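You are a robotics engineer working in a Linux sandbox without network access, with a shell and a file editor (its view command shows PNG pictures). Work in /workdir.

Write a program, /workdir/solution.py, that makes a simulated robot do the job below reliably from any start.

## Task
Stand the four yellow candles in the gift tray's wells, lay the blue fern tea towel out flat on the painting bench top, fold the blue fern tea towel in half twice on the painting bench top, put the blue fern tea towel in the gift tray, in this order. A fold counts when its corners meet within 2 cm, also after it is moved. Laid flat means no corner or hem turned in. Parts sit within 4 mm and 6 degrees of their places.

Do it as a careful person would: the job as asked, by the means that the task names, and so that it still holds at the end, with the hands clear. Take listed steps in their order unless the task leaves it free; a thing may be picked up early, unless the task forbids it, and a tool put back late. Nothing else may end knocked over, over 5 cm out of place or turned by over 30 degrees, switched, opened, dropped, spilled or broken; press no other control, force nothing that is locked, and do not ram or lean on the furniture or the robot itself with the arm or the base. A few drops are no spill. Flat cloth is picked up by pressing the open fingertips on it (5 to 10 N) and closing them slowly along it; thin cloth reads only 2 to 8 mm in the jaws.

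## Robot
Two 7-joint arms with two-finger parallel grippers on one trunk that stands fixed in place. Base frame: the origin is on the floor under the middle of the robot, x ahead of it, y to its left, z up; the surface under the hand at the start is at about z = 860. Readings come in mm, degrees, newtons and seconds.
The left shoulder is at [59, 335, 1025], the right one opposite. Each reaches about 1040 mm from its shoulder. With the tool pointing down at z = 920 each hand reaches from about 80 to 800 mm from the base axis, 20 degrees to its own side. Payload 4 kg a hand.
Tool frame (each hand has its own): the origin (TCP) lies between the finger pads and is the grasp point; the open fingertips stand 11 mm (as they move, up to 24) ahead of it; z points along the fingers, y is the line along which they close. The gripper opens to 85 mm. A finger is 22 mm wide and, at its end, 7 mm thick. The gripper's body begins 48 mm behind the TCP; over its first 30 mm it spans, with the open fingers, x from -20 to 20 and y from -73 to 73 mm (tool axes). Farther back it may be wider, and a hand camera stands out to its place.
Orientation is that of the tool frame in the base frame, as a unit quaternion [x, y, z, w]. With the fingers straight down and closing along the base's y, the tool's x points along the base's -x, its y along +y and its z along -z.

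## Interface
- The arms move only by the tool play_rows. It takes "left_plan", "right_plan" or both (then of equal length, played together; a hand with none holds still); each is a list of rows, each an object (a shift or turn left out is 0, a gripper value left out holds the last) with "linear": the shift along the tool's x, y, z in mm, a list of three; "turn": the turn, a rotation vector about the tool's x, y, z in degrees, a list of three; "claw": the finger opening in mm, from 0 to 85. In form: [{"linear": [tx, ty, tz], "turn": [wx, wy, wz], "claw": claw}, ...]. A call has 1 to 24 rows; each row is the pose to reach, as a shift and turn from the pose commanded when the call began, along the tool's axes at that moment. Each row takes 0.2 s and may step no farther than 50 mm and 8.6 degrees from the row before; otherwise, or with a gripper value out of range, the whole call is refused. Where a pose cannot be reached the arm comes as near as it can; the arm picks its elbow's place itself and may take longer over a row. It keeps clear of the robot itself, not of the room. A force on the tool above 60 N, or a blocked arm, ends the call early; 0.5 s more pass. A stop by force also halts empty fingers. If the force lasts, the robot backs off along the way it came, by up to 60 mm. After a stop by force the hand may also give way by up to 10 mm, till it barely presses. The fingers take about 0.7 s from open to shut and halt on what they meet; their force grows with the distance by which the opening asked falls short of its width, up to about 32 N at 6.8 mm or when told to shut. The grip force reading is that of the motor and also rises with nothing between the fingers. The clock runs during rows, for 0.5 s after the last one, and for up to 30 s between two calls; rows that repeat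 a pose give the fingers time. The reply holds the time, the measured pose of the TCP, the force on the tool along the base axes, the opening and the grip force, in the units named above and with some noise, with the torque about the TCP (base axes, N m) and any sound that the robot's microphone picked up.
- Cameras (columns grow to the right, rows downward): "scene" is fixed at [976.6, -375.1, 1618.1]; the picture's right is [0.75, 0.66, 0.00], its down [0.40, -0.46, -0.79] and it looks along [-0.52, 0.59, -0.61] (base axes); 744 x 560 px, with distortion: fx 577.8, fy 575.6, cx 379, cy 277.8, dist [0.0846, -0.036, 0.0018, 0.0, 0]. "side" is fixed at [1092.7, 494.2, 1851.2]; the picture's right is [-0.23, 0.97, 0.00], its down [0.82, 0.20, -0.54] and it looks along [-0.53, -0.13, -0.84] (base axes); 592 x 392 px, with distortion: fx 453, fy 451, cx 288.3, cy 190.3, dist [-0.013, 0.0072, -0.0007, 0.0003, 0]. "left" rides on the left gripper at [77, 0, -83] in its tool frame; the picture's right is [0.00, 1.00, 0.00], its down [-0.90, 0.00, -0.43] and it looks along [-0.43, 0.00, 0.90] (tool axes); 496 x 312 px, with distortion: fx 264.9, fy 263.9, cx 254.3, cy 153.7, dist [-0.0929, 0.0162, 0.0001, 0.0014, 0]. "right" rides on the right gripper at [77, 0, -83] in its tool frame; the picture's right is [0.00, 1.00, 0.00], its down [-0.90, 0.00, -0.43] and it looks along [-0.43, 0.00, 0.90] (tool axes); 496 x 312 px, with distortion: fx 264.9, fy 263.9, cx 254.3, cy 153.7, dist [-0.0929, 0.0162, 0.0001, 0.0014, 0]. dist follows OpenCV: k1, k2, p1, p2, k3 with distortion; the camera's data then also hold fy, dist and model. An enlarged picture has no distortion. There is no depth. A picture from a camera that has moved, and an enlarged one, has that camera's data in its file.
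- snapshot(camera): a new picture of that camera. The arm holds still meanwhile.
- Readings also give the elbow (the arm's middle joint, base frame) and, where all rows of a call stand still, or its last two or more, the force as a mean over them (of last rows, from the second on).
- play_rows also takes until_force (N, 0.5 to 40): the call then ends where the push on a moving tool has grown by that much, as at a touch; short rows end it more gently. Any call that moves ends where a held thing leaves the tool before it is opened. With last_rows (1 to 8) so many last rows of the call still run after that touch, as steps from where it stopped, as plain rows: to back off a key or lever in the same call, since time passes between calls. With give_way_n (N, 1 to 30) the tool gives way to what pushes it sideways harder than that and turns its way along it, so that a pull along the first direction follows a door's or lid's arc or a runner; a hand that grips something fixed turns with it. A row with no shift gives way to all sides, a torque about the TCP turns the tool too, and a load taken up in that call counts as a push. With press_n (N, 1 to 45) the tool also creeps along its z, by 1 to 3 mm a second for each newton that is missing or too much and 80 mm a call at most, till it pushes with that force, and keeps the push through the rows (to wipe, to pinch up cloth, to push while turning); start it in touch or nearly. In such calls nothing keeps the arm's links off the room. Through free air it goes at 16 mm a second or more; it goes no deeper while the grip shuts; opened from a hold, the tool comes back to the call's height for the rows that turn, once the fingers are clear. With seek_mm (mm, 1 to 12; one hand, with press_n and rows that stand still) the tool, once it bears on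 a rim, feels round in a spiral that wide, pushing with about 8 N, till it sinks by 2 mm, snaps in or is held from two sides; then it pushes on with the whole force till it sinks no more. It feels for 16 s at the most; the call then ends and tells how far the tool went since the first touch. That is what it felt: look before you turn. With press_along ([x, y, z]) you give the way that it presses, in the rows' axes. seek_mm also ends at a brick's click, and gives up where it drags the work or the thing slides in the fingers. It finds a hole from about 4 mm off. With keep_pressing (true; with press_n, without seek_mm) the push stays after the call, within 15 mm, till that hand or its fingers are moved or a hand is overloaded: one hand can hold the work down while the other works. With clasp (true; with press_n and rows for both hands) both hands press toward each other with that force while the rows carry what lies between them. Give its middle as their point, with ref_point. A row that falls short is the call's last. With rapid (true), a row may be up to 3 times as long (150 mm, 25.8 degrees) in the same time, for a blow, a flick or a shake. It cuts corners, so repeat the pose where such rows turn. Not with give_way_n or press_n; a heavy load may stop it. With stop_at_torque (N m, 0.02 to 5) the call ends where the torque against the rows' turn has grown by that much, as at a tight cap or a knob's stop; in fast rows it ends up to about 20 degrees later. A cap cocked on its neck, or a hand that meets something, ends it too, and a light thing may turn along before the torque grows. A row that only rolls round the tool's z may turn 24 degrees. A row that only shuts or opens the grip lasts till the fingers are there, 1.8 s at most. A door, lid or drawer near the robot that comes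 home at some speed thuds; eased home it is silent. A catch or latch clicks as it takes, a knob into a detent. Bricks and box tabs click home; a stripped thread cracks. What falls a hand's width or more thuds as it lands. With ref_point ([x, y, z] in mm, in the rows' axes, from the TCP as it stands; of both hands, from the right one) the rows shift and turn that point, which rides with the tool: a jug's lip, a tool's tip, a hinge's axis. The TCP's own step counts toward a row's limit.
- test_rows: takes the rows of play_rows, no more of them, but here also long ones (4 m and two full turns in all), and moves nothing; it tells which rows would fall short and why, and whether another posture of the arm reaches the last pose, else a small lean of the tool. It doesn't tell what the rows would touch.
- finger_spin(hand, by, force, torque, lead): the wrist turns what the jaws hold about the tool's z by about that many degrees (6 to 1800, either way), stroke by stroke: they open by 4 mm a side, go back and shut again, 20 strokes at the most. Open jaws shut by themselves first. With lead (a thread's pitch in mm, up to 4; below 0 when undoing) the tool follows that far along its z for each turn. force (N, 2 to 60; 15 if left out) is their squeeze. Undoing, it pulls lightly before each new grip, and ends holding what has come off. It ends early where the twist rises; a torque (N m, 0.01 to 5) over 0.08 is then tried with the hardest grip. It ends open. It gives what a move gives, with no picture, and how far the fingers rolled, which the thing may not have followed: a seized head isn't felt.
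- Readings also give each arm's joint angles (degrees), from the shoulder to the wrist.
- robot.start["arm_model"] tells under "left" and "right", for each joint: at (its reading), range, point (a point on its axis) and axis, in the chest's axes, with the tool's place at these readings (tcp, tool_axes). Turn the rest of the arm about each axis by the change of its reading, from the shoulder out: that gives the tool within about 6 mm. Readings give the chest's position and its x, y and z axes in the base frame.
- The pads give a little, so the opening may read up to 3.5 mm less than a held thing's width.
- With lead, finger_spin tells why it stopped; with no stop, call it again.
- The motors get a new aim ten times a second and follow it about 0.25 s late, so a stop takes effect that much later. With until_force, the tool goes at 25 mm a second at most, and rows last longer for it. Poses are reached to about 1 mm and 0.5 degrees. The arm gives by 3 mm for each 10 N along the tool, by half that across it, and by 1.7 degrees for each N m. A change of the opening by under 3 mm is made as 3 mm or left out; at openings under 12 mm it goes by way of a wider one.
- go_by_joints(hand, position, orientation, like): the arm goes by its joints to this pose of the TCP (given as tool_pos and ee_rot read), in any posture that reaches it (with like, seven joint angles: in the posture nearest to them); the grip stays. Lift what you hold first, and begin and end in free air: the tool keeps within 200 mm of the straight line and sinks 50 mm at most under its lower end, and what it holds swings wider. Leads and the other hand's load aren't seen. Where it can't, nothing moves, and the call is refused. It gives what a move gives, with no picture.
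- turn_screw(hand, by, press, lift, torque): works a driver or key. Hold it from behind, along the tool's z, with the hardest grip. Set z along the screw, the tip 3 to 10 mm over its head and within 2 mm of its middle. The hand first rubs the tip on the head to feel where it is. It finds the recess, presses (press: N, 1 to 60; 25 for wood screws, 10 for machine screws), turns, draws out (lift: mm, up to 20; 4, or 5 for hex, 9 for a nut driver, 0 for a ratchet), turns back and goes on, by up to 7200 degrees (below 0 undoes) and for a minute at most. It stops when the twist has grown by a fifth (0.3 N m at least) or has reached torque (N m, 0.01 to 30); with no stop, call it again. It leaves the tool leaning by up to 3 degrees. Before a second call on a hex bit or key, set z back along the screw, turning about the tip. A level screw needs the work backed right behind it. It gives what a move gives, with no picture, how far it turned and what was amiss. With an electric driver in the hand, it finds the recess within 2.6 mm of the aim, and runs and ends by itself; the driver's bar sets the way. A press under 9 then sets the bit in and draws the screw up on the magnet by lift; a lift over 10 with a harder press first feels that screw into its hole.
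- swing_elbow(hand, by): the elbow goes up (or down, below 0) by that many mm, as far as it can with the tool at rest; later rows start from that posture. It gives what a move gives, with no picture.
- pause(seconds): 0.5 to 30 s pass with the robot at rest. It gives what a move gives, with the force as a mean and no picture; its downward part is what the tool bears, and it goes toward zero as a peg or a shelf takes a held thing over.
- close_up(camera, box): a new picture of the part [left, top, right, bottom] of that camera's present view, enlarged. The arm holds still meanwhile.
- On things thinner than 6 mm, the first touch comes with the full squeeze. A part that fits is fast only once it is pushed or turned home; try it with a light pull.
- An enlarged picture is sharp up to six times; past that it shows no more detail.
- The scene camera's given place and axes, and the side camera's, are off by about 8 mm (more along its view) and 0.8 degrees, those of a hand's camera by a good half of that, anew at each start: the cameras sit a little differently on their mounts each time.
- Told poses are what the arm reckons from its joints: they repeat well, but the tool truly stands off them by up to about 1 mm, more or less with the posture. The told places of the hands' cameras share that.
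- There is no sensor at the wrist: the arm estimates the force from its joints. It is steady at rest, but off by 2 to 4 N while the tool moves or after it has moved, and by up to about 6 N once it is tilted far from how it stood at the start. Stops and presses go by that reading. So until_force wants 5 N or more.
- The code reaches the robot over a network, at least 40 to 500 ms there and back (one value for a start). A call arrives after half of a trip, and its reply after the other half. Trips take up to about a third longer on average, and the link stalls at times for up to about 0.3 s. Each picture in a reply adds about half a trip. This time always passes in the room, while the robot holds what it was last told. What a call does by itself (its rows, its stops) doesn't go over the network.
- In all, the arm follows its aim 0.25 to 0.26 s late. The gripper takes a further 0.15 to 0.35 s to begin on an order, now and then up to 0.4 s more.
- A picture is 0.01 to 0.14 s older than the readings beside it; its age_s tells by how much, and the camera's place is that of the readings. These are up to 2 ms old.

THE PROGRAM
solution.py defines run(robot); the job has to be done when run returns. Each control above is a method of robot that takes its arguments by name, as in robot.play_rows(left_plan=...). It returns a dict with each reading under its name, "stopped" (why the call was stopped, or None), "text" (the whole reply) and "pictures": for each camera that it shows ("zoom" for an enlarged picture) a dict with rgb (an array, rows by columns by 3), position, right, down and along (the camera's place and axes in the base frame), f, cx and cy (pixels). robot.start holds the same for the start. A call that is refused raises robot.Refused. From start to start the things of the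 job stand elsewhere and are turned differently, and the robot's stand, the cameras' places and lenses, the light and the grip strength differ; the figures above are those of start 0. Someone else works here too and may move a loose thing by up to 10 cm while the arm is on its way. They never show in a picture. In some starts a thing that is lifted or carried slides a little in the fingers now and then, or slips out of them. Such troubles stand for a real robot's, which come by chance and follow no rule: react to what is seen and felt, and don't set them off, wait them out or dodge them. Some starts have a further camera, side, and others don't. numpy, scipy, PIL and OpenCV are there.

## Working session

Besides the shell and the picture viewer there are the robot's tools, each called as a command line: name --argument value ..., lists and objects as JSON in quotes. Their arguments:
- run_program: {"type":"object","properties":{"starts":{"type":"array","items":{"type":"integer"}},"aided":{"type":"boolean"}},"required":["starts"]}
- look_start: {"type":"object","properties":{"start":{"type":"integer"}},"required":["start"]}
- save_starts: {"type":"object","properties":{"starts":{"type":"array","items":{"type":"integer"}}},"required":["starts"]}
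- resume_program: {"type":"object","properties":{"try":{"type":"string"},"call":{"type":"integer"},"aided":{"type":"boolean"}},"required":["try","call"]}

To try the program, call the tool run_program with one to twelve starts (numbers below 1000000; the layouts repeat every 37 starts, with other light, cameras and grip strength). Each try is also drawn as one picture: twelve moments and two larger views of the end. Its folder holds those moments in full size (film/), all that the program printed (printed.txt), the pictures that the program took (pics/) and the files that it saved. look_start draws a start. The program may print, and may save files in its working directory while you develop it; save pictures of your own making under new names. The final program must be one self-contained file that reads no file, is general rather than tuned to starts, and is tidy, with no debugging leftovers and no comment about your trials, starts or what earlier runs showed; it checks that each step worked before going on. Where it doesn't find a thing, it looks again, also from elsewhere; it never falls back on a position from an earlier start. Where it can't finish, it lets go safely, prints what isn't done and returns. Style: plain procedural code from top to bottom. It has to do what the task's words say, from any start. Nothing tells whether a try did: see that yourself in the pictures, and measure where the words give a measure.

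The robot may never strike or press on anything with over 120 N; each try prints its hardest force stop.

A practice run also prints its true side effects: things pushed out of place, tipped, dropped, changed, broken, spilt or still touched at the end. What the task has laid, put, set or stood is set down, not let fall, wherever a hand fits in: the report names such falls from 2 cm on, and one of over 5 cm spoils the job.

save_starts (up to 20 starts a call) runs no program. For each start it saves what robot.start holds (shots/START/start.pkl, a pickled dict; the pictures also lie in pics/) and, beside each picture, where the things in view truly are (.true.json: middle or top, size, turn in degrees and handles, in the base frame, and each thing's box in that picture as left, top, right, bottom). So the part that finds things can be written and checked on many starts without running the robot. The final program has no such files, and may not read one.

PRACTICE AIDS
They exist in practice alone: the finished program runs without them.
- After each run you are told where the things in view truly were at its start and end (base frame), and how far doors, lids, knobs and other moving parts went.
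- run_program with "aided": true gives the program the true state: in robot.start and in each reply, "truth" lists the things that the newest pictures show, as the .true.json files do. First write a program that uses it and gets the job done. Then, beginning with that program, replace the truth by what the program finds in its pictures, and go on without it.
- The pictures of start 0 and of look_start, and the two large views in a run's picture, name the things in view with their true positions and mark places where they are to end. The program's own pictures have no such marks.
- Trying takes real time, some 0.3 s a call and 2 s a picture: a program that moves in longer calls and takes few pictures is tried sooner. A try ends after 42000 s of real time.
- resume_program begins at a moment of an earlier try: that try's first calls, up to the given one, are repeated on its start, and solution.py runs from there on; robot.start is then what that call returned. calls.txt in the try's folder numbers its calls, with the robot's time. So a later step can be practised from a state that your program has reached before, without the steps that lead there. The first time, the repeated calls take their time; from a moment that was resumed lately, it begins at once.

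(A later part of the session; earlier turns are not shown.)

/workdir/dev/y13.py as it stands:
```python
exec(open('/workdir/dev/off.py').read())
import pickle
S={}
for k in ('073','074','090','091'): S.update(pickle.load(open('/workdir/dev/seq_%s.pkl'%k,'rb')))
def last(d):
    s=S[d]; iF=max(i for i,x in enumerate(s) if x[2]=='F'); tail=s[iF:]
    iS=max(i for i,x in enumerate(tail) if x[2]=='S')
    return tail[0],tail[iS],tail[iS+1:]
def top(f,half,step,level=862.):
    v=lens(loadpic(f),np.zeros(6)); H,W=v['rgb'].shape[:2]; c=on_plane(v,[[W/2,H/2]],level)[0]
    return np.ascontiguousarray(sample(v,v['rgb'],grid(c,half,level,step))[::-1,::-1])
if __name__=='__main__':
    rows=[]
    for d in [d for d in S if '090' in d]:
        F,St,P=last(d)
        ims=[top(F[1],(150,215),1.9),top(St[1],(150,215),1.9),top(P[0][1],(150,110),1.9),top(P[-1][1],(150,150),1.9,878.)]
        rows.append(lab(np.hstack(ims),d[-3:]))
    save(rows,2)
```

View /workdir/view/a.png

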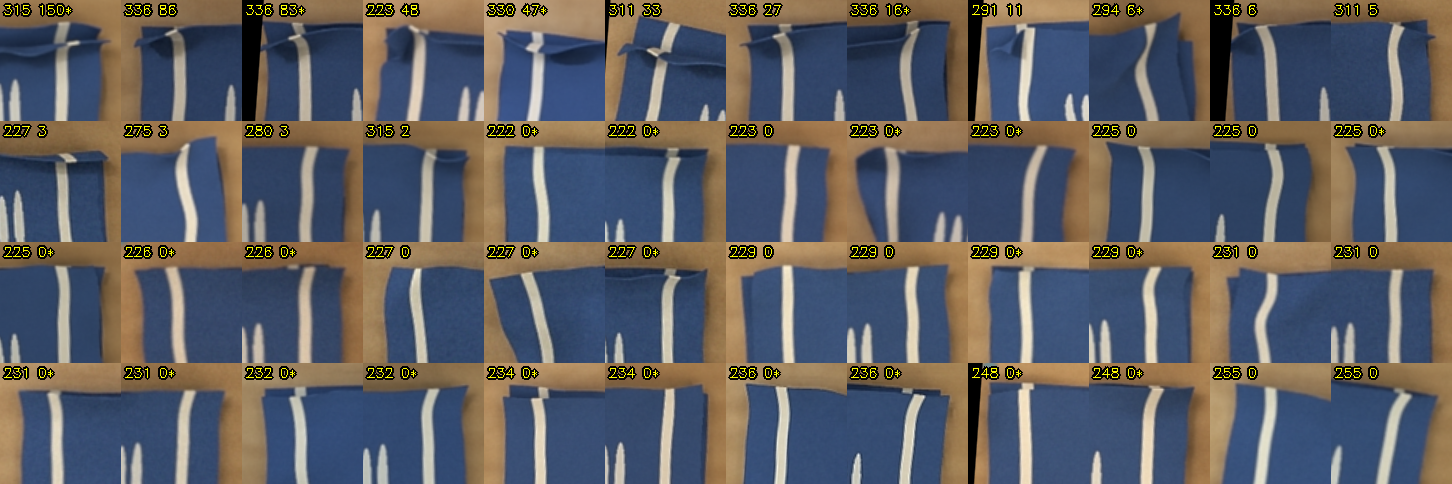

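```bash
cd /workdir && ls src && wc -l src/*.py && cat dev/y16.py && cmp solution.py dev/final091.py && echo same
```

```text
a_motion.py
b_camera.py
c_see.py
d_candles.py
e_cloth.py
f_towel.py
  283 src/a_motion.py
  171 src/b_camera.py
  168 src/c_see.py
  229 src/d_candles.py
  209 src/e_cloth.py
  745 src/f_towel.py
 1805 total
exec(open('/workdir/dev/y13.py').read().split("if __name__")[0])
from multiprocessing import Pool
def one(job):
    d,i=job; s=S[d]; j=i
    while j<len(s) and s[j][2]=='S' and j-i<3: j+=1
    f=s[j-1][1] if j<len(s) and s[j][2]=='P' else s[i][1]
    v=lens(loadpic(f),np.zeros(6)); H,W=v['rgb'].shape[:2]; c=on_plane(v,[[W/2,H/2]],863.)[0]
    m=towel_map(v,c[:2],(130,240),863.); mid,ax,size,ends=both_ends(m,along(90.))
    b=sample(v,tones(v)[2]+3.,np.dstack([m['points'],np.full(m['cloth'].shape,863.)]))
    dark=m['cloth']&(b<np.median(b[m['cloth']])-0.42)
    out=[]
    for k,e in enumerate(ends):
        side=unit(ax[1]-(ax[1]@e['out'])*e['out']); A=np.array([e['out'],side]).T
        cl=m['points'][m['cloth']]@A; cl=cl[cl[:,0]>cl[:,0].max()-40]; top=cl.max(0); dk=top-m['points'][dark]@A
        n=np.sum((dk[:,0]>3)&(dk[:,0]<40)&(dk[:,1]>11)&(dk[:,1]<40))*STEP**2
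        cor=e['place']-22*e['out']+42*side
        im=np.ascontiguousarray(sample(v,v['rgb'],grid(cor,(36,36),863.,.6))[::-1,::-1])
        out.append(dict(d=d,n=n,im=im,flaw=strip_flaw(m,size,ax,ends),last=not any(x[2]=='F' for x in s[j:])))
    return out
jobs=[(d,i) for d,s in S.items() for i in range(2,len(s)) if s[i][2]=='S' and s[i-1][2]=='r' and s[i-2][2]=='F']
if __name__=='__main__':
    R=sum(Pool(2).map(one,jobs),[]); ok=[r for r in R if r['flaw']<1.5 or r['last']]; ok.sort(key=lambda r:-r['n']); print(len(R),len(ok))
    save([lab(r['im'].copy(),'%s %.0f%s'%(r['d'][-3:],r['n'],'*'*r['last'])) for r in ok[:48]],12)
same
```

```bash
cd /workdir && cat src/e_cloth.py
```

```text
# ---------------------------------------------------------------- seeing the towel

def largest(mask):
    """The largest connected part of a mask."""
    blobs = ndimage.label(mask)[0]
    return mask & (blobs == np.bincount(blobs[mask], minlength=1).argmax())


def towel_map(view, near, half, level=BENCH + 2.0):
    """The towel seen from straight above: the map's points, where cloth is, where it is white, and the share that lies open."""
    points = grid(near, half, level, STEP)
    red, _, cool = tones(view)
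    cool, light = sample(view, cool - red, points), sample(view, red + 3.0, points) - 3.0
    dyed = largest(cv2.morphologyEx((cool > 0.95).astype(np.uint8), cv2.MORPH_CLOSE, disc(8.0 / STEP)) > 0)
    beside = ndimage.distance_transform_edt(~dyed) * STEP
    cloth = (beside < 3.0) & (cool > 0.7) | (beside < 14.0) & (cool > 0.35) & (light + 1.3 * cool > 0.4) | dyed & (cool > 0.3)
    cloth = ndimage.binary_fill_holes(largest(cloth))
    return {"points": points[..., :2], "cloth": cloth, "white": cloth & (cool < 1.0) & (light > -0.5), "middle": near,
            "level": level, "open": cloth.sum() * STEP ** 2 / (TOWEL_LENGTH * TOWEL_WIDTH)}


def towel_corners(towel):
    """Corners that lie clear on the bench, best first, each told by its square outline and the hem's stripe.

    A corner holds its place, the ways along its long and its short hem, and a score up to 1."""
    points, cloth, white = towel["points"][::2, ::2], towel["cloth"], towel["white"]
    kinds = [cv2.blur(kind.astype(np.float32), (2, 2))[::2, ::2] for kind in (cloth & ~white, white, ~cloth)]
    patches = [(0, 3.0, 12.0, 3.0, 22.0), (1, STRIPE - 2.2, STRIPE + 2.2, 3.0, 24.0), (0, STRIPE + 8.0, STRIPE + 18.0, 4.0, 20.0),
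               (2, -11.0, -3.0, 0.0, 22.0), (2, 0.0, 18.0, -10.0, -3.0), (2, 18.0, 40.0, -10.0, -3.0)]
    offsets = grid((0.0, 0.0), 50.0, 0.0, 2 * STEP)[..., :2]
    best, ways = np.zeros(points.shape[:2], np.float32), np.zeros(points.shape + (2,))
    for angle in np.arange(0.0, 360.0, 10.0):
        for turn in (-90.0, 90.0):
            u, v = offsets @ along(angle), offsets @ along(angle + turn)
            score = 1.0
            for kind, u0, u1, v0, v1 in patches:
                patch = ((u >= u0) & (u <= u1) & (v >= v0) & (v <= v1)).astype(np.float32)
                score = score * cv2.filter2D(kinds[kind], -1, patch / patch.sum(), borderType=cv2.BORDER_CONSTANT)
            ways[score > best] = along(angle), along(angle + turn)
            best = np.maximum(best, score)
    corners = []
    while best.max() > 0.2 and len(corners) < 6:
        peak = np.unravel_index(best.argmax(), best.shape)
        corners.append(dict(sharpened(towel, points[peak], *ways[peak]), score=float(best[peak])))
        best[np.linalg.norm(points - points[peak], axis=2) < 48.0] = 0.0
    return corners


def sharpened(towel, place, long, short):
    """A corner with its hems turned to agree with the stripe, and its place at the very tip of the cloth."""
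    offsets = towel["points"] - place
    u, v = offsets @ long, offsets @ short
    stripe = offsets[towel["white"] & (np.abs(u - STRIPE) < 11.0) & (v > 0.0) & (v < 42.0)]
    if len(stripe) > 30:
        way = np.linalg.eigh(np.cov(stripe.T))[1][:, 1]
        short = way * np.sign(way @ short)
        long = unit(long - (long @ short) * short)
    distance = np.hypot(u, v)
    near = offsets[towel["cloth"] & (distance < distance[towel["cloth"]].min() + 12.0)]
    depth = near @ unit(long + short)
    return {"place": place + near[depth < depth.min() + 1.5].mean(0) - 2.0 * unit(long + short), "long": long, "short": short}


def pointed_tips(towel):
    """Where the outline stands out most, in the form of corners with a low score."""
    outline = towel["points"][towel["cloth"] & ~ndimage.binary_erosion(towel["cloth"])]
    inside = towel["points"][towel["cloth"]]
    tips = []
    for angle in range(0, 360, 30):
        place = outline[np.argmax(outline @ along(angle))]
        near = inside[np.linalg.norm(inside - place, axis=1) < 45.0] - place
        inward, share = heading(near.mean(0)), len(near) * STEP ** 2 / (np.pi * 45.0 ** 2)
        tips.append({"place": place, "long": along(inward - 45.0), "short": along(inward + 45.0),
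                     "score": float(np.clip(1.0 - 2.0 * share, 0.0, 0.55)), "tip": True})
    return tips


def find_edge(robot, hand):
    """How far ahead the bench's near edge lies."""
    target = at(state["towel"].mean(0), BENCH)
    view = look_at(robot, hand, target, 460.0, 80.0 * SIDE[hand])
    red, green, cool = tones(view)
    wood = (np.abs(red) < 0.5) & (np.abs(cool - red) < 0.25) & (np.abs(red - green) < 0.12)
    points = grid(target - [130.0, 0.0, 0.0], (170.0, 130.0), BENCH, 2.0)
    share = sample(view, np.maximum(wood, blue(view)), points).mean(1)
    return points[np.argmin(np.cumsum(share - 0.6)), 0, 0]


def hem_end(towel, corner):
    """Follow the long hem from a corner for as long as it runs smoothly along the outline.

    Returns the end in the form of a corner, with the length of the hem up to there."""
    outline = max(cv2.findContours(towel["cloth"].astype(np.uint8), cv2.RETR_EXTERNAL, cv2.CHAIN_APPROX_NONE)[0], key=len)[:, 0]
    outline = ndimage.gaussian_filter1d(towel["points"][outline[:, 1], outline[:, 0]], 2.0, axis=0, mode="wrap")
    outline = np.roll(outline, -np.linalg.norm(outline - corner["place"], axis=1).argmin(), axis=0)
    if (outline[-20] - outline[20]) @ corner["long"] > 0.0:
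        outline = outline[::-1]
    lengths = np.concatenate([[0.0], np.cumsum(np.linalg.norm(np.diff(outline, axis=0), axis=1))])
    path = np.column_stack([np.interp(np.arange(0.0, 460.0, 4.0), lengths, outline[:, k]) for k in (0, 1)])
    inward = np.sign(wrap(heading(corner["short"]) - heading(corner["long"])))
    bends = np.zeros(len(path))
    for k in range(12, len(path) - 6):
        bends[k] = inward * wrap(heading(path[k + 6] - path[k]) - heading(path[k] - path[k - 9]))
    k = next((k for k in range(12, 96) if abs(bends[k]) > 27.0 or path[k, 0] < state["edge"] + 22.0), 96)
    if bends[k] > 27.0:
        k += bends[k:k + 7].argmax()
    long = unit(path[k - 10] - path[k - 2])
    return {"place": path[k], "long": long, "short": along(heading(long) - 90.0 * inward), "score": 0.0, "length": 4.0 * k}


def outline_box(towel, lengthwise):
    """The middle, the two axes and the size of the rectangle round the towel; the first axis is near the given way."""
    points = towel["points"][cv2.morphologyEx(towel["cloth"].astype(np.uint8), cv2.MORPH_OPEN, disc(2.0)) > 0]
    turn = cv2.minAreaRect(points.astype(np.float32))[2] - heading(lengthwise)
    axes = np.array([along(heading(lengthwise) + (turn + 45.0) % 90.0 - 45.0 + side) for side in (0.0, -90.0)])
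    low, high = (points @ axes.T).min(0), (points @ axes.T).max(0)
    return (low + high) / 2 @ axes, axes, high - low


def striped_end(towel, place, out):
    """The folded towel's end near this place: its middle, the way out, and how its stripe lies."""
    depth = (place - towel["points"]) @ out
    stripe = towel["points"][towel["white"] & (depth < 42.0)] - place
    if len(stripe) < 100:
        return {"place": place, "out": out, "bend": 99.0, "span": 0.0, "hem": 0.0}
    for limit in (12.0, 8.0):
        line = np.polyfit(stripe @ [-out[1], out[0]], stripe @ out, 1)
        misses = np.abs(np.polyval(line, stripe @ [-out[1], out[0]]) - stripe @ out)
        bend, stripe = np.percentile(misses, 98), stripe[misses < max(limit, np.median(misses))]
    axes = np.array([along(heading(out) - np.degrees(np.arctan(line[0])) + side) for side in (0.0, 90.0)])
    cloth = (towel["points"][towel["cloth"] & (depth < 60.0)] - place) @ axes.T
    middle = np.percentile(cloth[:, 1], [1, 99]).mean()
    outermost = np.percentile(cloth[np.abs(cloth[:, 1] - middle) < 25.0, 0], 99) if np.any(np.abs(cloth[:, 1] - middle) < 25.0) else 0.0
    return {"place": place + [outermost, middle] @ axes, "out": axes[0], "bend": bend, "span": np.ptp(stripe @ axes[1]),
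            "hem": outermost - np.mean(stripe @ axes[0])}


def both_ends(towel, lengthwise):
    """The rectangle round the towel, as outline_box gives it, and its two striped ends."""
    middle, axes, size = outline_box(towel, lengthwise)
    return middle, axes, size, [striped_end(towel, middle + side * size[0] / 2 * axes[0], side * axes[0]) for side in (1.0, -1.0)]


def bluntness(towel, out, side):
    """How much of its tip the outline's corner between these two ways lacks, as where a layer is turned under."""
    cloth = towel["points"][towel["cloth"]] @ np.array([out, unit(side - (side @ out) * out)]).T
    for axis in (0, 1):
        cloth = cloth[cloth[:, axis] > cloth[:, axis].max() - 40.0]
    return (cloth.max(0).sum() - cloth.sum(1).max()) / np.sqrt(2.0)


def hem_bulge(view, corner):
    """How far the short hem bulges out behind this corner. In a slanting view, that is a ridge in the cloth."""
    offsets = grid((20.0, 0.0), (60.0, 40.0), 0.0, 0.5) @ [at(corner["short"], 0.0), at(corner["long"], 0.0), UP]
    cloth = sample(view, blue(view), at(corner["place"], BENCH + 2.0) + offsets) > 0.5
    hem = 0.5 * cloth.argmax(1)[cloth[:, :104].any(1)][2:]
    return np.max(np.linspace(hem[0], hem[-1], len(hem)) - hem) if len(hem) > 80 else 0.0


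def stand_by(hand, work):
    """A waypoint well to the side of the point at which the other hand works."""
    aside = np.clip(SIDE[hand] * work[1] + 560.0, 200.0, 860.0)
    return to([480.0, SIDE[hand] * aside, BENCH + 280.0], 50.0 * SIDE[hand], 0.0, 85.0)


def come_to(robot, hand, waypoint, work, within=16.0):
    """Bring one hand to its work, with the other out of its way."""
    rise(robot, HANDS, 100.0)
    idle = other(hand)
    if SIDE[hand] * (waypoint[0][1] - pose_of(idle)[0][1]) < 380.0:
        move(robot, {idle: stand_by(idle, work)}, idle=idle)
    move(robot, {hand: waypoint, idle: stand_by(idle, work)}, within=within, idle=idle)
    for arm in HANDS:
        untwist(robot, arm)


def look_at_towel(robot, hand, near, distance=470.0, level=BENCH + 2.0):
    """A map of the whole towel. Looks farther round where the towel is not near this point."""
    searches = [(0.0, 0.0), (0.0, -300.0), (0.0, 300.0)]
    for looks in range(8):
        target = at(near, level)
        come_to(robot, hand, viewpoint(hand, target, distance), target, 150.0)
        view = snapshot(robot, hand)
        seen = towel_points(view, target, (330.0, 480.0))
        if len(seen):
            state["towel"] = seen
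            near, half = (seen.max(0) + seen.min(0))[:2] / 2, (seen.max(0) - seen.min(0))[:2] / 2
            pixels = project(view, seen)
            if looks > 5 or pixels.min() > 10.0 and np.all(pixels.max(0) < [view["rgb"].shape[1] - 10.0, state["finger row"][hand] - 4.0]):
                return towel_map(close_up(robot, hand, at(near, level), half + 25.0), near, half + 40.0, level)
            near, distance = near - [15.0, 0.0], max(distance + 25.0, 3.2 * half[0])
        elif searches:
            near, distance = state["place"] + searches.pop(0), 560.0
    raise GiveUp("the towel was not found again")


def check_unmoved(robot, hand, towel, point):
    """From above the point, compare the towel's outline there with its map."""
    view = snapshot(robot, hand)
    points = np.dstack([towel["points"], np.full(towel["cloth"].shape, towel["level"])])
    near = (np.linalg.norm(towel["points"] - point, axis=2) < 110.0) & (project(view, points)[..., 1] < state["finger row"][hand] - 4.0)
    inside = ndimage.distance_transform_edt(towel["cloth"]) * STEP > 8.0
    outside = ndimage.distance_transform_edt(~towel["cloth"]) * STEP > 8.0
    red, _, cool = tones(view)
    cool = sample(view, cool - red + 3.0, points) - 3.0
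    if (near & (inside & (np.abs(cool) < 0.2) | outside & (cool > 0.95))).sum() * STEP ** 2 > 300.0:
        raise Setback("the towel has been moved")
```

```bash
cd /workdir && cat src/f_towel.py | head -420
```

```text
# ---------------------------------------------------------------- pinching cloth
# A hold is (point, yaw, cant). At a hem, the outer finger stands on the bench and gathers all layers; the cant,
# a lean toward the cloth, keeps it down there. With both fingers on the cloth only the top layer is taken.

# Strokes over a pleat: each point's distance ahead of where the pinch let go, its height, and the fingers' opening.
UNROLL = ((0.0, 36.0, 50.0), (-38.0, 36.0, 16.0), (-38.0, 9.0, 16.0), (-3.0, 9.0, 16.0), (10.0, 6.0, 16.0), (10.0, 36.0, 16.0))
FLATTEN = ((-20.0, 36.0, 16.0), (-20.0, 13.0, 16.0), (3.0, 10.0, 16.0), (15.0, 3.0, 16.0))
WIPE = ((10.0, 9.0, 30.0), (30.0, 7.0, 30.0), (42.0, 3.0, 30.0))


def lean_for(hand, point, yaw):
    """The least lean about the fingers' closing line with which the hand reaches this point of the bench."""
    way = along(yaw) * np.sign(along(yaw) @ along(azimuth(hand, point)))
    lean = next((lean for lean in range(0, 40, 2) if reachable(hand, at(point, BENCH + 15.0), lean * way)), 40.0)
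    return lean * way


def on_cloth(hand, hold, height, claw=None):
    """A waypoint with the fingertips' lowest edge this high over the hold."""
    point, yaw, cant = hold
    tilt = lean_for(hand, point, yaw)
    lean = np.linalg.norm(tilt)
    return to(at(point + unit(tilt) * min(lean, 8.0), BENCH + height + 11.0 * np.sin(np.radians(lean))), yaw, tilt + cant, claw)


def corner_hold(hand, corner, end, turn, top_only):
    """The cost and the hold with which this hand best takes a corner that is then carried to the end and turned by that much.

    The pleat is best along the long hem, with the camera outward."""
    hems = np.array([corner["long"], corner["short"]])
    pleats = [((1.0, 0.0), (22.0, 14.0), (0.0, 1.0), 6.0 * ("tip" in corner)),
              ((1.0, 1.0), (23.0, 23.0), (0.3, 0.3), 5.0 * ("tip" not in corner)),
              ((0.0, 1.0), (14.0, 22.0), (1.0, 0.0), 7.0),
              ((-1.0, 1.0), (14.0, 14.0), (0.7, 0.7), 9.0)]
    holds = []
    for way, insets, inward, cost in pleats:
        point = corner["place"] + (insets + 17.0 * top_only * np.array(inward)) @ hems
        for yaw, extra in ((heading(way @ hems) + 180.0, 0.0), (heading(way @ hems), 3.0)):
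            yaw = near_yaw(hand, point, yaw)
            wound = max(abs(yaw - azimuth(hand, point)), abs(yaw + turn - azimuth(hand, end)))
            lean = np.linalg.norm(lean_for(hand, point, yaw))
            extra += sum(15.0 for tried in state["tried"] if np.linalg.norm(tried - point) < 25.0)
            holds.append((cost + extra + 0.6 * lean + 1.5 * max(lean - 16.0, 0.0) + max(wound - 145.0, 0.0),
                          (point, yaw, 1.5 * (not top_only) * (inward @ hems))))
    return min(holds, key=lambda hold: hold[0])


def holding(hands=HANDS):
    """Those of the hands that have cloth between their fingers."""
    return [hand for hand in hands if 0.6 < reading(hand, "finger_gap") < 25.0]


def check_hold(hands):
    if len(holding(hands)) < len(hands):
        raise Setback("the cloth is not in the fingers")


def hover(robot, holds, claw):
    """Bring the hands over their holds."""
    if len(holds) == 2:
        rise(robot, HANDS, 100.0)
        move(robot, {hand: on_cloth(hand, hold, 130.0, claw) for hand, hold in holds.items()})
    else:
        (hand, hold), = holds.items()
        come_to(robot, hand, on_cloth(hand, hold, 130.0, claw), hold[0])


def pinch(robot, holds, towel=None):
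    """Press the open fingertips on the cloth, and shut them along it. Given a map, first sees that it still holds good."""
    state["tried"] += [hold[0] for hold in holds.values()]
    hover(robot, holds, 50.0)
    hand = list(holds)[-1]
    if towel is not None:
        check_unmoved(robot, hand, towel, holds[hand][0])
    floor = 0.0 if towel is None else towel["level"] - BENCH - 2.0
    move(robot, {hand: [on_cloth(hand, hold, floor + height) for height in (25.0, 3.0)] for hand, hold in holds.items()})
    press_and_shut(robot, list(holds))


def press_and_shut(robot, hands):
    keep(robot.play_rows(**{hand + "_plan": [{}, {}, {}, {"claw": 0.0}] for hand in hands}, press_n=9.5))
    check_hold(hands)


def draw_taut(robot, widest):
    """Part the hands, to this width at the most, till the hem between them is taut. Returns the width to carry it with."""
    tips = np.array([pose_of(hand)[0] for hand in HANDS])
    check_hold(HANDS)
    move(robot, {hand: to(tips.mean(0) + SIDE[hand] * widest / 2 * unit(tips[0] - tips[1])) for hand in HANDS}, speed=14.0, until_force=5.5)
    check_hold(HANDS)
    return np.linalg.norm(pose_of("left")[0] - pose_of("right")[0]) - 5.0


def iron(robot, lines, level, strokes):
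    """Stroke a hem down along each hand's line (a point and a way), and press it."""
    paths = {hand: [] for hand in lines}
    for hand, (point, way) in lines.items():
        for ahead, height, claw in strokes:
            tip = at(point + ahead * way, level + height)
            slopes = np.abs(tool_axes(pose_of(hand)[1], within_reach(hand, tip, np.zeros(2)))[2, :2])
            paths[hand].append(to(tip + slopes @ [11.0, claw / 2 + 7.0] * UP, None, 0.0, claw))
    move(robot, paths, speed=70.0)
    keep(robot.play_rows(**{hand + "_plan": [{}] * 5 for hand in lines}, press_n=8.0))


def put_cloth_down(robot):
    """Bring what the hands hold in the air down on the place for spreading, and let go."""
    tips = {hand: pose_of(hand)[0] for hand in holding()}
    if any(tip[2] > BENCH + 30.0 or tip[0] < state["edge"] + 20.0 for tip in tips.values()):
        shift = state["place"] - np.mean(list(tips.values()), axis=0)[:2]
        heights = {hand: max(tip[2], BENCH + 120.0) for hand, tip in tips.items()}
        attempt(move, robot, {hand: [to(at(tip, heights[hand])), to(at(tip[:2] + shift - [40.0, 0.0], heights[hand]), None, 0.0),
                                     to(at(tip[:2] + shift + [110.0, 0.0], BENCH + 15.0))] for hand, tip in tips.items()}, within=80.0)
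    narrow = [hand for hand in HANDS if reading(hand, "finger_gap") < 45.0]
    if narrow:
        grip(robot, narrow, 60.0)


# ---------------------------------------------------------------- laying the towel flat

def fetch(robot, towel):
    """Take the towel by its middle from the tray or near it, and bring it back to the place for spreading."""
    wells, row, across = tray_axes()
    room = np.minimum(ndimage.distance_transform_edt(towel["cloth"]) * STEP, np.abs((towel["points"] - wells[:2]) @ across[:2]) - 50.0)
    hand, hold = state["tray hand"], (towel["points"][np.unravel_index(room.argmax(), room.shape)], heading(row), 0.0)
    hover(robot, {hand: hold}, 50.0)
    move(robot, {hand: on_cloth(hand, hold, 85.0)})
    touch_down(robot, hand, BENCH)
    press_and_shut(robot, [hand])
    move(robot, {hand: to(at(hold[0], BENCH + 430.0))}, within=80.0)
    put_cloth_down(robot)


def drag(robot, towel, corners, let_go, may_slide):
    """Draw a corner along the bench, so that the cloth opens behind it. Returns where it was left.

    A corner that lies the wrong way round for that is first lifted till the towel hangs free."""
    toward_tray = np.sign(state["tray side"][1])
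    plans = []
    for way, lifted in [(toward_tray, True)] + ([(1.0, False), (-1.0, False)] if may_slide else []):
        for corner in corners + pointed_tips(towel):
            turn = wrap(-90.0 * way - heading(corner["long"] + corner["short"]))
            hem_side = along(heading(corner["long"]) + turn)[0] * ("tip" not in corner)
            end = state["place"] + [-55.0 * hem_side, state["room"][way]]
            shoulder = SHOULDER["left" if way > 0 else "right"]
            end[0] = min(end[0], max(shoulder[0] + np.sqrt(max(690.0 ** 2 - (end[1] - shoulder[1]) ** 2, 0.0)), state["edge"] + 70.0))
            travel, lead = way * (np.array([end, corner["place"]]) - towel["middle"])[:, 1]
            worth = 50.0 * corner["score"]
            if not lifted:
                worth += 0.12 * min(travel, 400.0) + 0.4 * min(lead - 40.0, 0.0) - 0.1 * abs(turn) - 0.6 * max(abs(turn) - 70.0, 0.0)
            worth -= 25.0 * any(np.linalg.norm(corner["place"] - place) < 60.0 for place in let_go)
            worth -= 100.0 * (corner["place"][0] < state["edge"] + 10.0)
            top = at(state["place"] + [0.0, state["room"][way] - 480.0 * way], BENCH + 400.0)
            for hand in HANDS:
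                cost, hold = corner_hold(hand, corner, end, turn, lifted and towel["open"] < 0.56)
                far = max(np.linalg.norm(end - SHOULDER[hand][:2]) - 700.0, 0.0)
                far += 4.0 * lifted * max(np.linalg.norm((top - SHOULDER[hand])[:2]) - 650.0, 0.0)
                plans.append((worth - cost - 0.05 * far, hand, hold, turn, end, top if lifted else None))
    _, hand, hold, turn, end, top = max(plans, key=lambda plan: plan[0])
    pinch(robot, {hand: hold})
    point, yaw = hold[0], hold[1] + turn
    before = end - 130.0 * unit(end - (towel["middle"] if top is None else top[:2]))
    if top is None:
        path = [to(at(point + 40.0 * unit(before - point), BENCH + 60.0))]
    else:
        path = [to(at(point, BENCH + 90.0)), to(at((point + towel["middle"]) / 2, BENCH + 330.0)), to(top, yaw, 0.0)]
    outermost = max(point, end, key=lambda place: -SIDE[hand] * place[1])
    move(robot, {hand: path, other(hand): stand_by(other(hand), outermost)}, speed=200.0, within=60.0, idle=other(hand))
    move(robot, {hand: [to(at(before, BENCH + 55.0), yaw, 0.0), to(at(end, BENCH + 7.0), yaw, 0.0)]}, speed=200.0)
    grip(robot, [hand], 50.0)
    return [end]


def hem_pairs(towel, corners, let_go):
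    """Pairs of places that may lie on one long hem, each with a measure of doubt."""
    tips = [tip for tip in pointed_tips(towel) if any(np.linalg.norm(tip["place"] - place) < 50.0 for place in let_go)
            and all(np.linalg.norm(tip["place"] - corner["place"]) > 40.0 for corner in corners)]
    for corner in corners:
        end = hem_end(towel, corner)
        met = [second for second in corners if np.linalg.norm(second["place"] - end["place"]) < 30.0 and second["long"] @ end["long"] > 0.7]
        doubt = 0.25 * max(TOWEL_LENGTH - 10.0 - end["length"], 0.0) + 25.0 * (1.0 - corner["score"])
        if met:
            yield corner, met[0], doubt + 25.0 * (1.0 - met[0]["score"])
        elif end["length"] > 315.0:
            yield corner, end, doubt + 22.0
        for second in corners + tips:
            toward = second["place"] - corner["place"]
            if "tip" in second:
                hems = [along(heading(second["long"] + second["short"]) + side) for side in (45.0, -45.0)]
                long, short = sorted(hems, key=lambda way: way @ toward)
                second = dict(second, long=long, short=short)
            askew = abs(wrap(heading(corner["long"]) - heading(toward))) + abs(wrap(heading(second["long"]) - heading(-toward)))
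            yield corner, second, 8.0 + 0.5 * askew + 25.0 * (2.0 - corner["score"] - max(second["score"], 0.7))


def ferns_between(towel, first, second):
    """The white area, in square mm, along the line from one corner to the other. A long hem that lies on top has none."""
    hem = second["place"] - first["place"]
    inward = along(heading(hem) + 90.0)
    offsets = towel["points"][towel["white"]] - first["place"]
    u, v = offsets @ unit(hem), offsets @ inward * np.sign(inward @ (first["short"] + second["short"]))
    return np.sum((u > 45.0) & (u < np.linalg.norm(hem) - 45.0) & (v > 0.0) & (v < 16.0)) * STEP ** 2


def long_hem(towel, corners, let_go):
    """How both hands best take one long hem: each hand's hold and turn. None where no such hem shows."""
    plans = []
    for *pair, doubt in hem_pairs(towel, [corner for corner in corners if corner["score"] > 0.6], let_go):
        pair = dict(zip(HANDS, sorted(pair, key=lambda corner: -corner["place"][1])))
        hem = pair["left"]["place"] - pair["right"]["place"]
        if not 255.0 < np.linalg.norm(hem) < 465.0 or hem[1] < 140.0:
            continue
        if all(any(np.linalg.norm(corner["place"] - place) < 60.0 for place in let_go) for corner in pair.values()):
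            doubt += 50.0 if towel["open"] > 0.85 else 25.0
        doubt += np.clip(0.05 * (ferns_between(towel, *pair.values()) - 120.0), 0.0, 40.0)
        holds = {}
        for hand, corner in pair.items():
            turn = wrap(-90.0 * SIDE[hand] - heading(corner["long"]))
            cost, hold = corner_hold(hand, corner, state["place"] + [0.0, SIDE[hand] * 180.0], turn, 0.46 < towel["open"] < 0.56)
            doubt += 0.7 * cost + 100.0 * (hold[0][0] < state["edge"] + 16.0)
            holds[hand] = hold, turn
        plans.append((doubt, holds))
    doubt, holds = min(plans, key=lambda plan: plan[0], default=(np.inf, None))
    return holds if doubt < 72.0 else None


def lay(robot, holds):
    """Hang the towel taut from both hands, and draw it over the bench's near edge onto the top. Returns where they left it."""
    edge, middle = state["edge"], state["place"][1]
    points = {hand: hold[0] for hand, (hold, _) in holds.items()}

    def both(width, *places):
        return {hand: [to([edge + ahead, middle + SIDE[hand] * width / 2, BENCH + height], hold[1] + turn, 0.0)
                       for ahead, height in places] for hand, (hold, turn) in holds.items()}

    pinch(robot, {hand: hold for hand, (hold, _) in holds.items()})
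    width = np.clip(0.93 * np.linalg.norm(points["left"] - points["right"]), 205.0, 360.0)
    move(robot, {hand: [to(at(points[hand], BENCH + 60.0)), *path] for hand, path in both(width, (100.0, 270.0)).items()})
    width = draw_taut(robot, 430.0)
    move(robot, both(width, (-40.0, 280.0), (-40.0, 110.0), (30.0, 60.0), (190.0, 35.0), (260.0, 6.0)), speed=200.0)
    tips = {hand: pose_of(hand)[0][:2] + [0.0, 5.0 * SIDE[hand]] for hand in HANDS}
    grip(robot, HANDS, 50.0)
    iron(robot, {hand: (tip, along(0.0)) for hand, tip in tips.items()}, BENCH + 1.0, UNROLL + FLATTEN)
    return [tip + [PLEAT, 0.0] for tip in tips.values()]


def spread_corners(towel, corners):
    """Where the towel lies spread and square to the robot: its near and its far pair of corners, left first. Otherwise None."""
    corners = sorted([corner for corner in corners if corner["score"] > 0.42][:4], key=lambda corner: -corner["place"][1])
    if len(corners) < 4 or towel["open"] < 0.88:
        return None
    pairs = list(zip(*(sorted(side, key=lambda corner: corner["place"][0]) for side in (corners[:2], corners[2:]))))
    near, far = np.array([[corner["place"] for corner in pair] for pair in pairs])
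    if np.linalg.norm(far - near, axis=1).min() < TOWEL_WIDTH - 18.0 or abs(heading(near[0] + far[0] - near[1] - far[1]) - 90.0) > 20.0:
        return None
    return pairs if near[:, 0].min() > state["edge"] + 12.0 else None


def unevenness(pair, opposite):
    """By how much a long hem or the short ones fall short of their lengths, or its corners of lying square and flat."""
    sides = [np.linalg.norm(a["place"] - b["place"]) for a, b in zip(pair, opposite)]
    return max(TOWEL_LENGTH - np.linalg.norm(pair[0]["place"] - pair[1]["place"]), np.ptp(sides) + 6.0, TOWEL_WIDTH + 8.0 - min(sides),
               300.0 * (1.0 - min(corner["score"] for corner in pair)))


def smooth(robot, pair):
    """Stroke both corners of a long hem outward, and draw them apart till it is straight."""
    hem = pair[0]["place"] - pair[1]["place"]
    pull = max(TOWEL_LENGTH - np.linalg.norm(hem), 0.0) / 2 + 1.0

    def both(inset, height, shift=0.0):
        return {hand: on_cloth(hand, (corner["place"] + inset * (corner["long"] + corner["short"]) + SIDE[hand] * shift * unit(hem),
                                      heading(SIDE[hand] * hem), 0.0), height, 0.0) for hand, corner in zip(HANDS, pair)}

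    rise(robot, HANDS, 100.0)
    move(robot, both(45.0, 110.0))
    move(robot, both(45.0, 9.0))
    move(robot, both(13.0, 5.0), speed=60.0)
    rows = {hand: row_to(hand, pose_of(hand)[0] + at(SIDE[hand] * pull * unit(hem), 0.0), tool_frame(hand)[1], None) for hand in HANDS}
    pulls = {hand: [{"linear": [share * shift for shift in row["linear"]]} for share in (0.25, 0.5, 0.75, 1.0)]
             for hand, row in rows.items()}
    keep(robot.play_rows(**{hand + "_plan": [{}] * 5 + pulls[hand] for hand in HANDS}, press_n=5.0))
    grip(robot, HANDS, 16.0)


def splay(robot, hand, corner):
    """Press both fingers on a corner and open them outward: the inner one holds the cloth, and the outer one unfolds its tip."""
    inward = unit(corner["long"] + corner["short"])
    point = corner["place"] + 44.0 * inward
    yaw = min((heading(inward) + side for side in (90.0, -90.0)), key=lambda yaw: abs(wrap(yaw - azimuth(hand, point))))
    hold = point, yaw, -2.0 * inward
    hover(robot, {hand: hold}, 12.0)
    move(robot, {hand: [on_cloth(hand, hold, height) for height in (25.0, 3.0)]})
    keep(robot.play_rows(**{hand + "_plan": [{}] * 5}, press_n=6.0))
    rows = [row_to(hand, pose_of(hand)[0] - at(wider / 2 * inward, 0.0), tool_frame(hand)[1], 12.0 + wider)
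            for wider in (11.0, 22.0, 33.0, 44.0)]
    keep(robot.play_rows(**{hand + "_plan": rows + rows[-1:] * 3}, press_n=6.0))


def turned_end(towel):
    """Where the towel lies spread but for a short hem that is turned over on top: the hand on that side. Otherwise None."""
    _, axes, size, ends = both_ends(towel, along(90.0))
    ends = dict(zip(HANDS, ends))
    spread = towel["open"] >= 0.82 and abs(axes[0][0]) <= 0.25 and min(end["span"] for end in ends.values()) >= 235.0
    if not spread or not 20.0 < TOWEL_LENGTH - size[0] < 56.0:
        return None
    hand = max(HANDS, key=lambda hand: abs(ends[hand]["hem"] - STRIPE))
    return hand if from_wells(ends[hand]["place"]) > 132.0 + TOWEL_LENGTH - size[0] else None


def turn_back(robot, towel, turned):
    """Hold the towel down with one hand, and stroke the turned hem outward with the other."""
    middle, axes, size = outline_box(towel, along(90.0))
    insets = {turned: TOWEL_LENGTH - size[0] + 20.0, other(turned): 30.0}
    holds = {hand: (middle + SIDE[hand] * (size[0] / 2 - insets[hand]) * axes[0], heading(SIDE[hand] * axes[0]), 0.0) for hand in HANDS}
    hover(robot, holds, 85.0)
    move(robot, {hand: [on_cloth(hand, hold, height) for height in (15.0, -10.0)] for hand, hold in holds.items()})
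    keep(robot.play_rows(**{hand + "_plan": [{}] * 7 for hand in HANDS}, press_n=5.0))
    end = pose_of(turned)[0] + at(SIDE[turned] * (2.0 * insets[turned] - 24.0) * axes[0], 0.0)
    move(robot, {turned: to(end), other(turned): to()}, speed=40.0, within=30.0, press_n=5.0)


def rescaled(towel):
    """Correct the camera's depth where the flat towel shows too small or too large, by its stripes and its area alike."""
    stripes = [end["place"] - end["hem"] * end["out"] for end in both_ends(towel, along(90.0))[3]]
    scales = np.array([np.linalg.norm(stripes[0] - stripes[1]) / STRIPES_APART, np.sqrt(towel["open"])])
    if abs(scales.mean() - 1.0) < 0.012 or np.ptp(scales) > 0.007:
        return False
    state["error"][state["towel hand"]][2] += 470.0 * (1.0 - 1.0 / scales.mean())
    return True


def ridge_near(robot, far):
    """Look aslant at the far corner that will come to lie on top, upside down. A ridge behind it would make it stand up then."""
    hand, corner = state["towel hand"], min(far, key=lambda corner: from_wells(corner["place"]))
    target = at(corner["place"] + 20.0 * corner["long"] + 25.0 * corner["short"], BENCH + 2.0)
    come_to(robot, hand, viewpoint(hand, target, 300.0, heading(corner["long"]), aslant=55.0), target, 150.0)
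    return hem_bulge(close_up(robot, hand, target, 70.0), corner)


def lay_flat(robot, slides):
    """Spread the towel till it lies flat. Returns its map, and its near and far pair of corners."""
    let_go, near, hoped, allowed = [], state["towel"].mean(0)[:2], 0.0, 14.0
    strokes, stalls, splayed, ridge = 0, 0, [], 3.5
    while state["reading"]["t"] < PATIENCE:
        try:
            towel = look_at_towel(robot, state["towel hand"], near)
            if from_wells(towel["middle"]) < 170.0:
                fetch(robot, towel)
                near = state["place"]
                continue
            corners = towel_corners(towel)
            pairs = spread_corners(towel, corners)
            if pairs is not None:
                flaws = [unevenness(*pairs), unevenness(*pairs[::-1])]
                flat = towel["open"] > 0.965 and max(flaws) < allowed
                if (flat or strokes == 2 and max(flaws) < 24.0) and rescaled(towel):
                    continue
                hand, corner = min((item for pair in pairs for item in zip(HANDS, pair)), key=lambda item: item[1]["score"])
                if flat:
                    if ridge_near(robot, pairs[1]) < ridge:
                        return towel, *pairs
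                    ridge += 0.7
                elif corner["score"] < 0.955 and all(np.linalg.norm(corner["place"] - place) > 60.0 for place in splayed):
                    splayed, near = splayed + [corner["place"]], towel["middle"]
                    splay(robot, hand, corner)
                    continue
                elif strokes < 2 and corner["score"] > 0.78:
                    strokes, allowed, near = strokes + 1, min(allowed + 1.5, 20.0), towel["middle"]
                    smooth(robot, pairs[int(flaws[1] + 0.1 * (strokes == 1) > flaws[0])])
                    continue
            elif strokes == 0 and turned_end(towel):
                strokes, near, hoped = 1, towel["middle"], 0.0
                turn_back(robot, towel, turned_end(towel))
                continue
            stalls, strokes, splayed, hoped = stalls + (towel["open"] < hoped), 0, [], 0.0
            holds = long_hem(towel, corners, let_go) if stalls < 2 else None
            if holds is None:
                let_go = drag(robot, towel, corners, let_go, stalls < 2 and (slides == 0 or slides < 2 and towel["open"] > 0.56))
                near, slides, stalls = let_go[0] + 200.0 * unit(state["place"] - let_go[0]), (slides + 1) % 3, 0
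            else:
                let_go, near, hoped = lay(robot, holds), state["place"], min(towel["open"] + 0.04, 0.93)
            state["tried"] = []
        except Setback as setback:
            print("Spreading the towel again:", setback)
            put_cloth_down(robot)
    raise GiveUp("the towel would not lie flat")


def find_room(robot):
    """Choose the place on the bench for spreading and folding: beside the tray, where both hands reach."""
    way = np.sign(state["tray side"][1])
    hand = state["towel hand"] = "right" if way > 0 else "left"
    rise(robot, HANDS, 150.0)
    move(robot, {other(hand): parked(other(hand))}, within=150.0)
    state["edge"] = find_edge(robot, hand)
    tray = way * tray_axes()[0][1]
    apart = np.clip(tray, 365.0, 627.0)
    state["place"] = np.array([state["edge"] + 160.0, way * (tray - apart)])
    state["room"] = {way: way * min(apart - 200.0, 330.0), -way: -way * 280.0}
    state["tried"] = []


# ---------------------------------------------------------------- folding the towel and putting it in the tray

ARC = ((0.06, 0.3), (0.28, 0.8), (0.55, 1.0), (0.8, 0.62), (0.95, 0.22), (1.0, 0.0))      # shares of a fold's length and height


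def over_arc(starts, ends, way, low, height, arc):
    """Each hand's waypoints along a part of the arc from its start to its end, each a point and a heading.

    The hands come down leaning into the fold, so that the hem falls forward from them."""
    return {hand: [to(at(start + share * (ends[hand][0] - start), low + raised * height),
                      yaw + share * wrap(ends[hand][1] - yaw), -25.0 * share * way) for share, raised in arc]
            for hand, (start, yaw) in starts.items()}


def lay_down(robot, paths, way, level):
```

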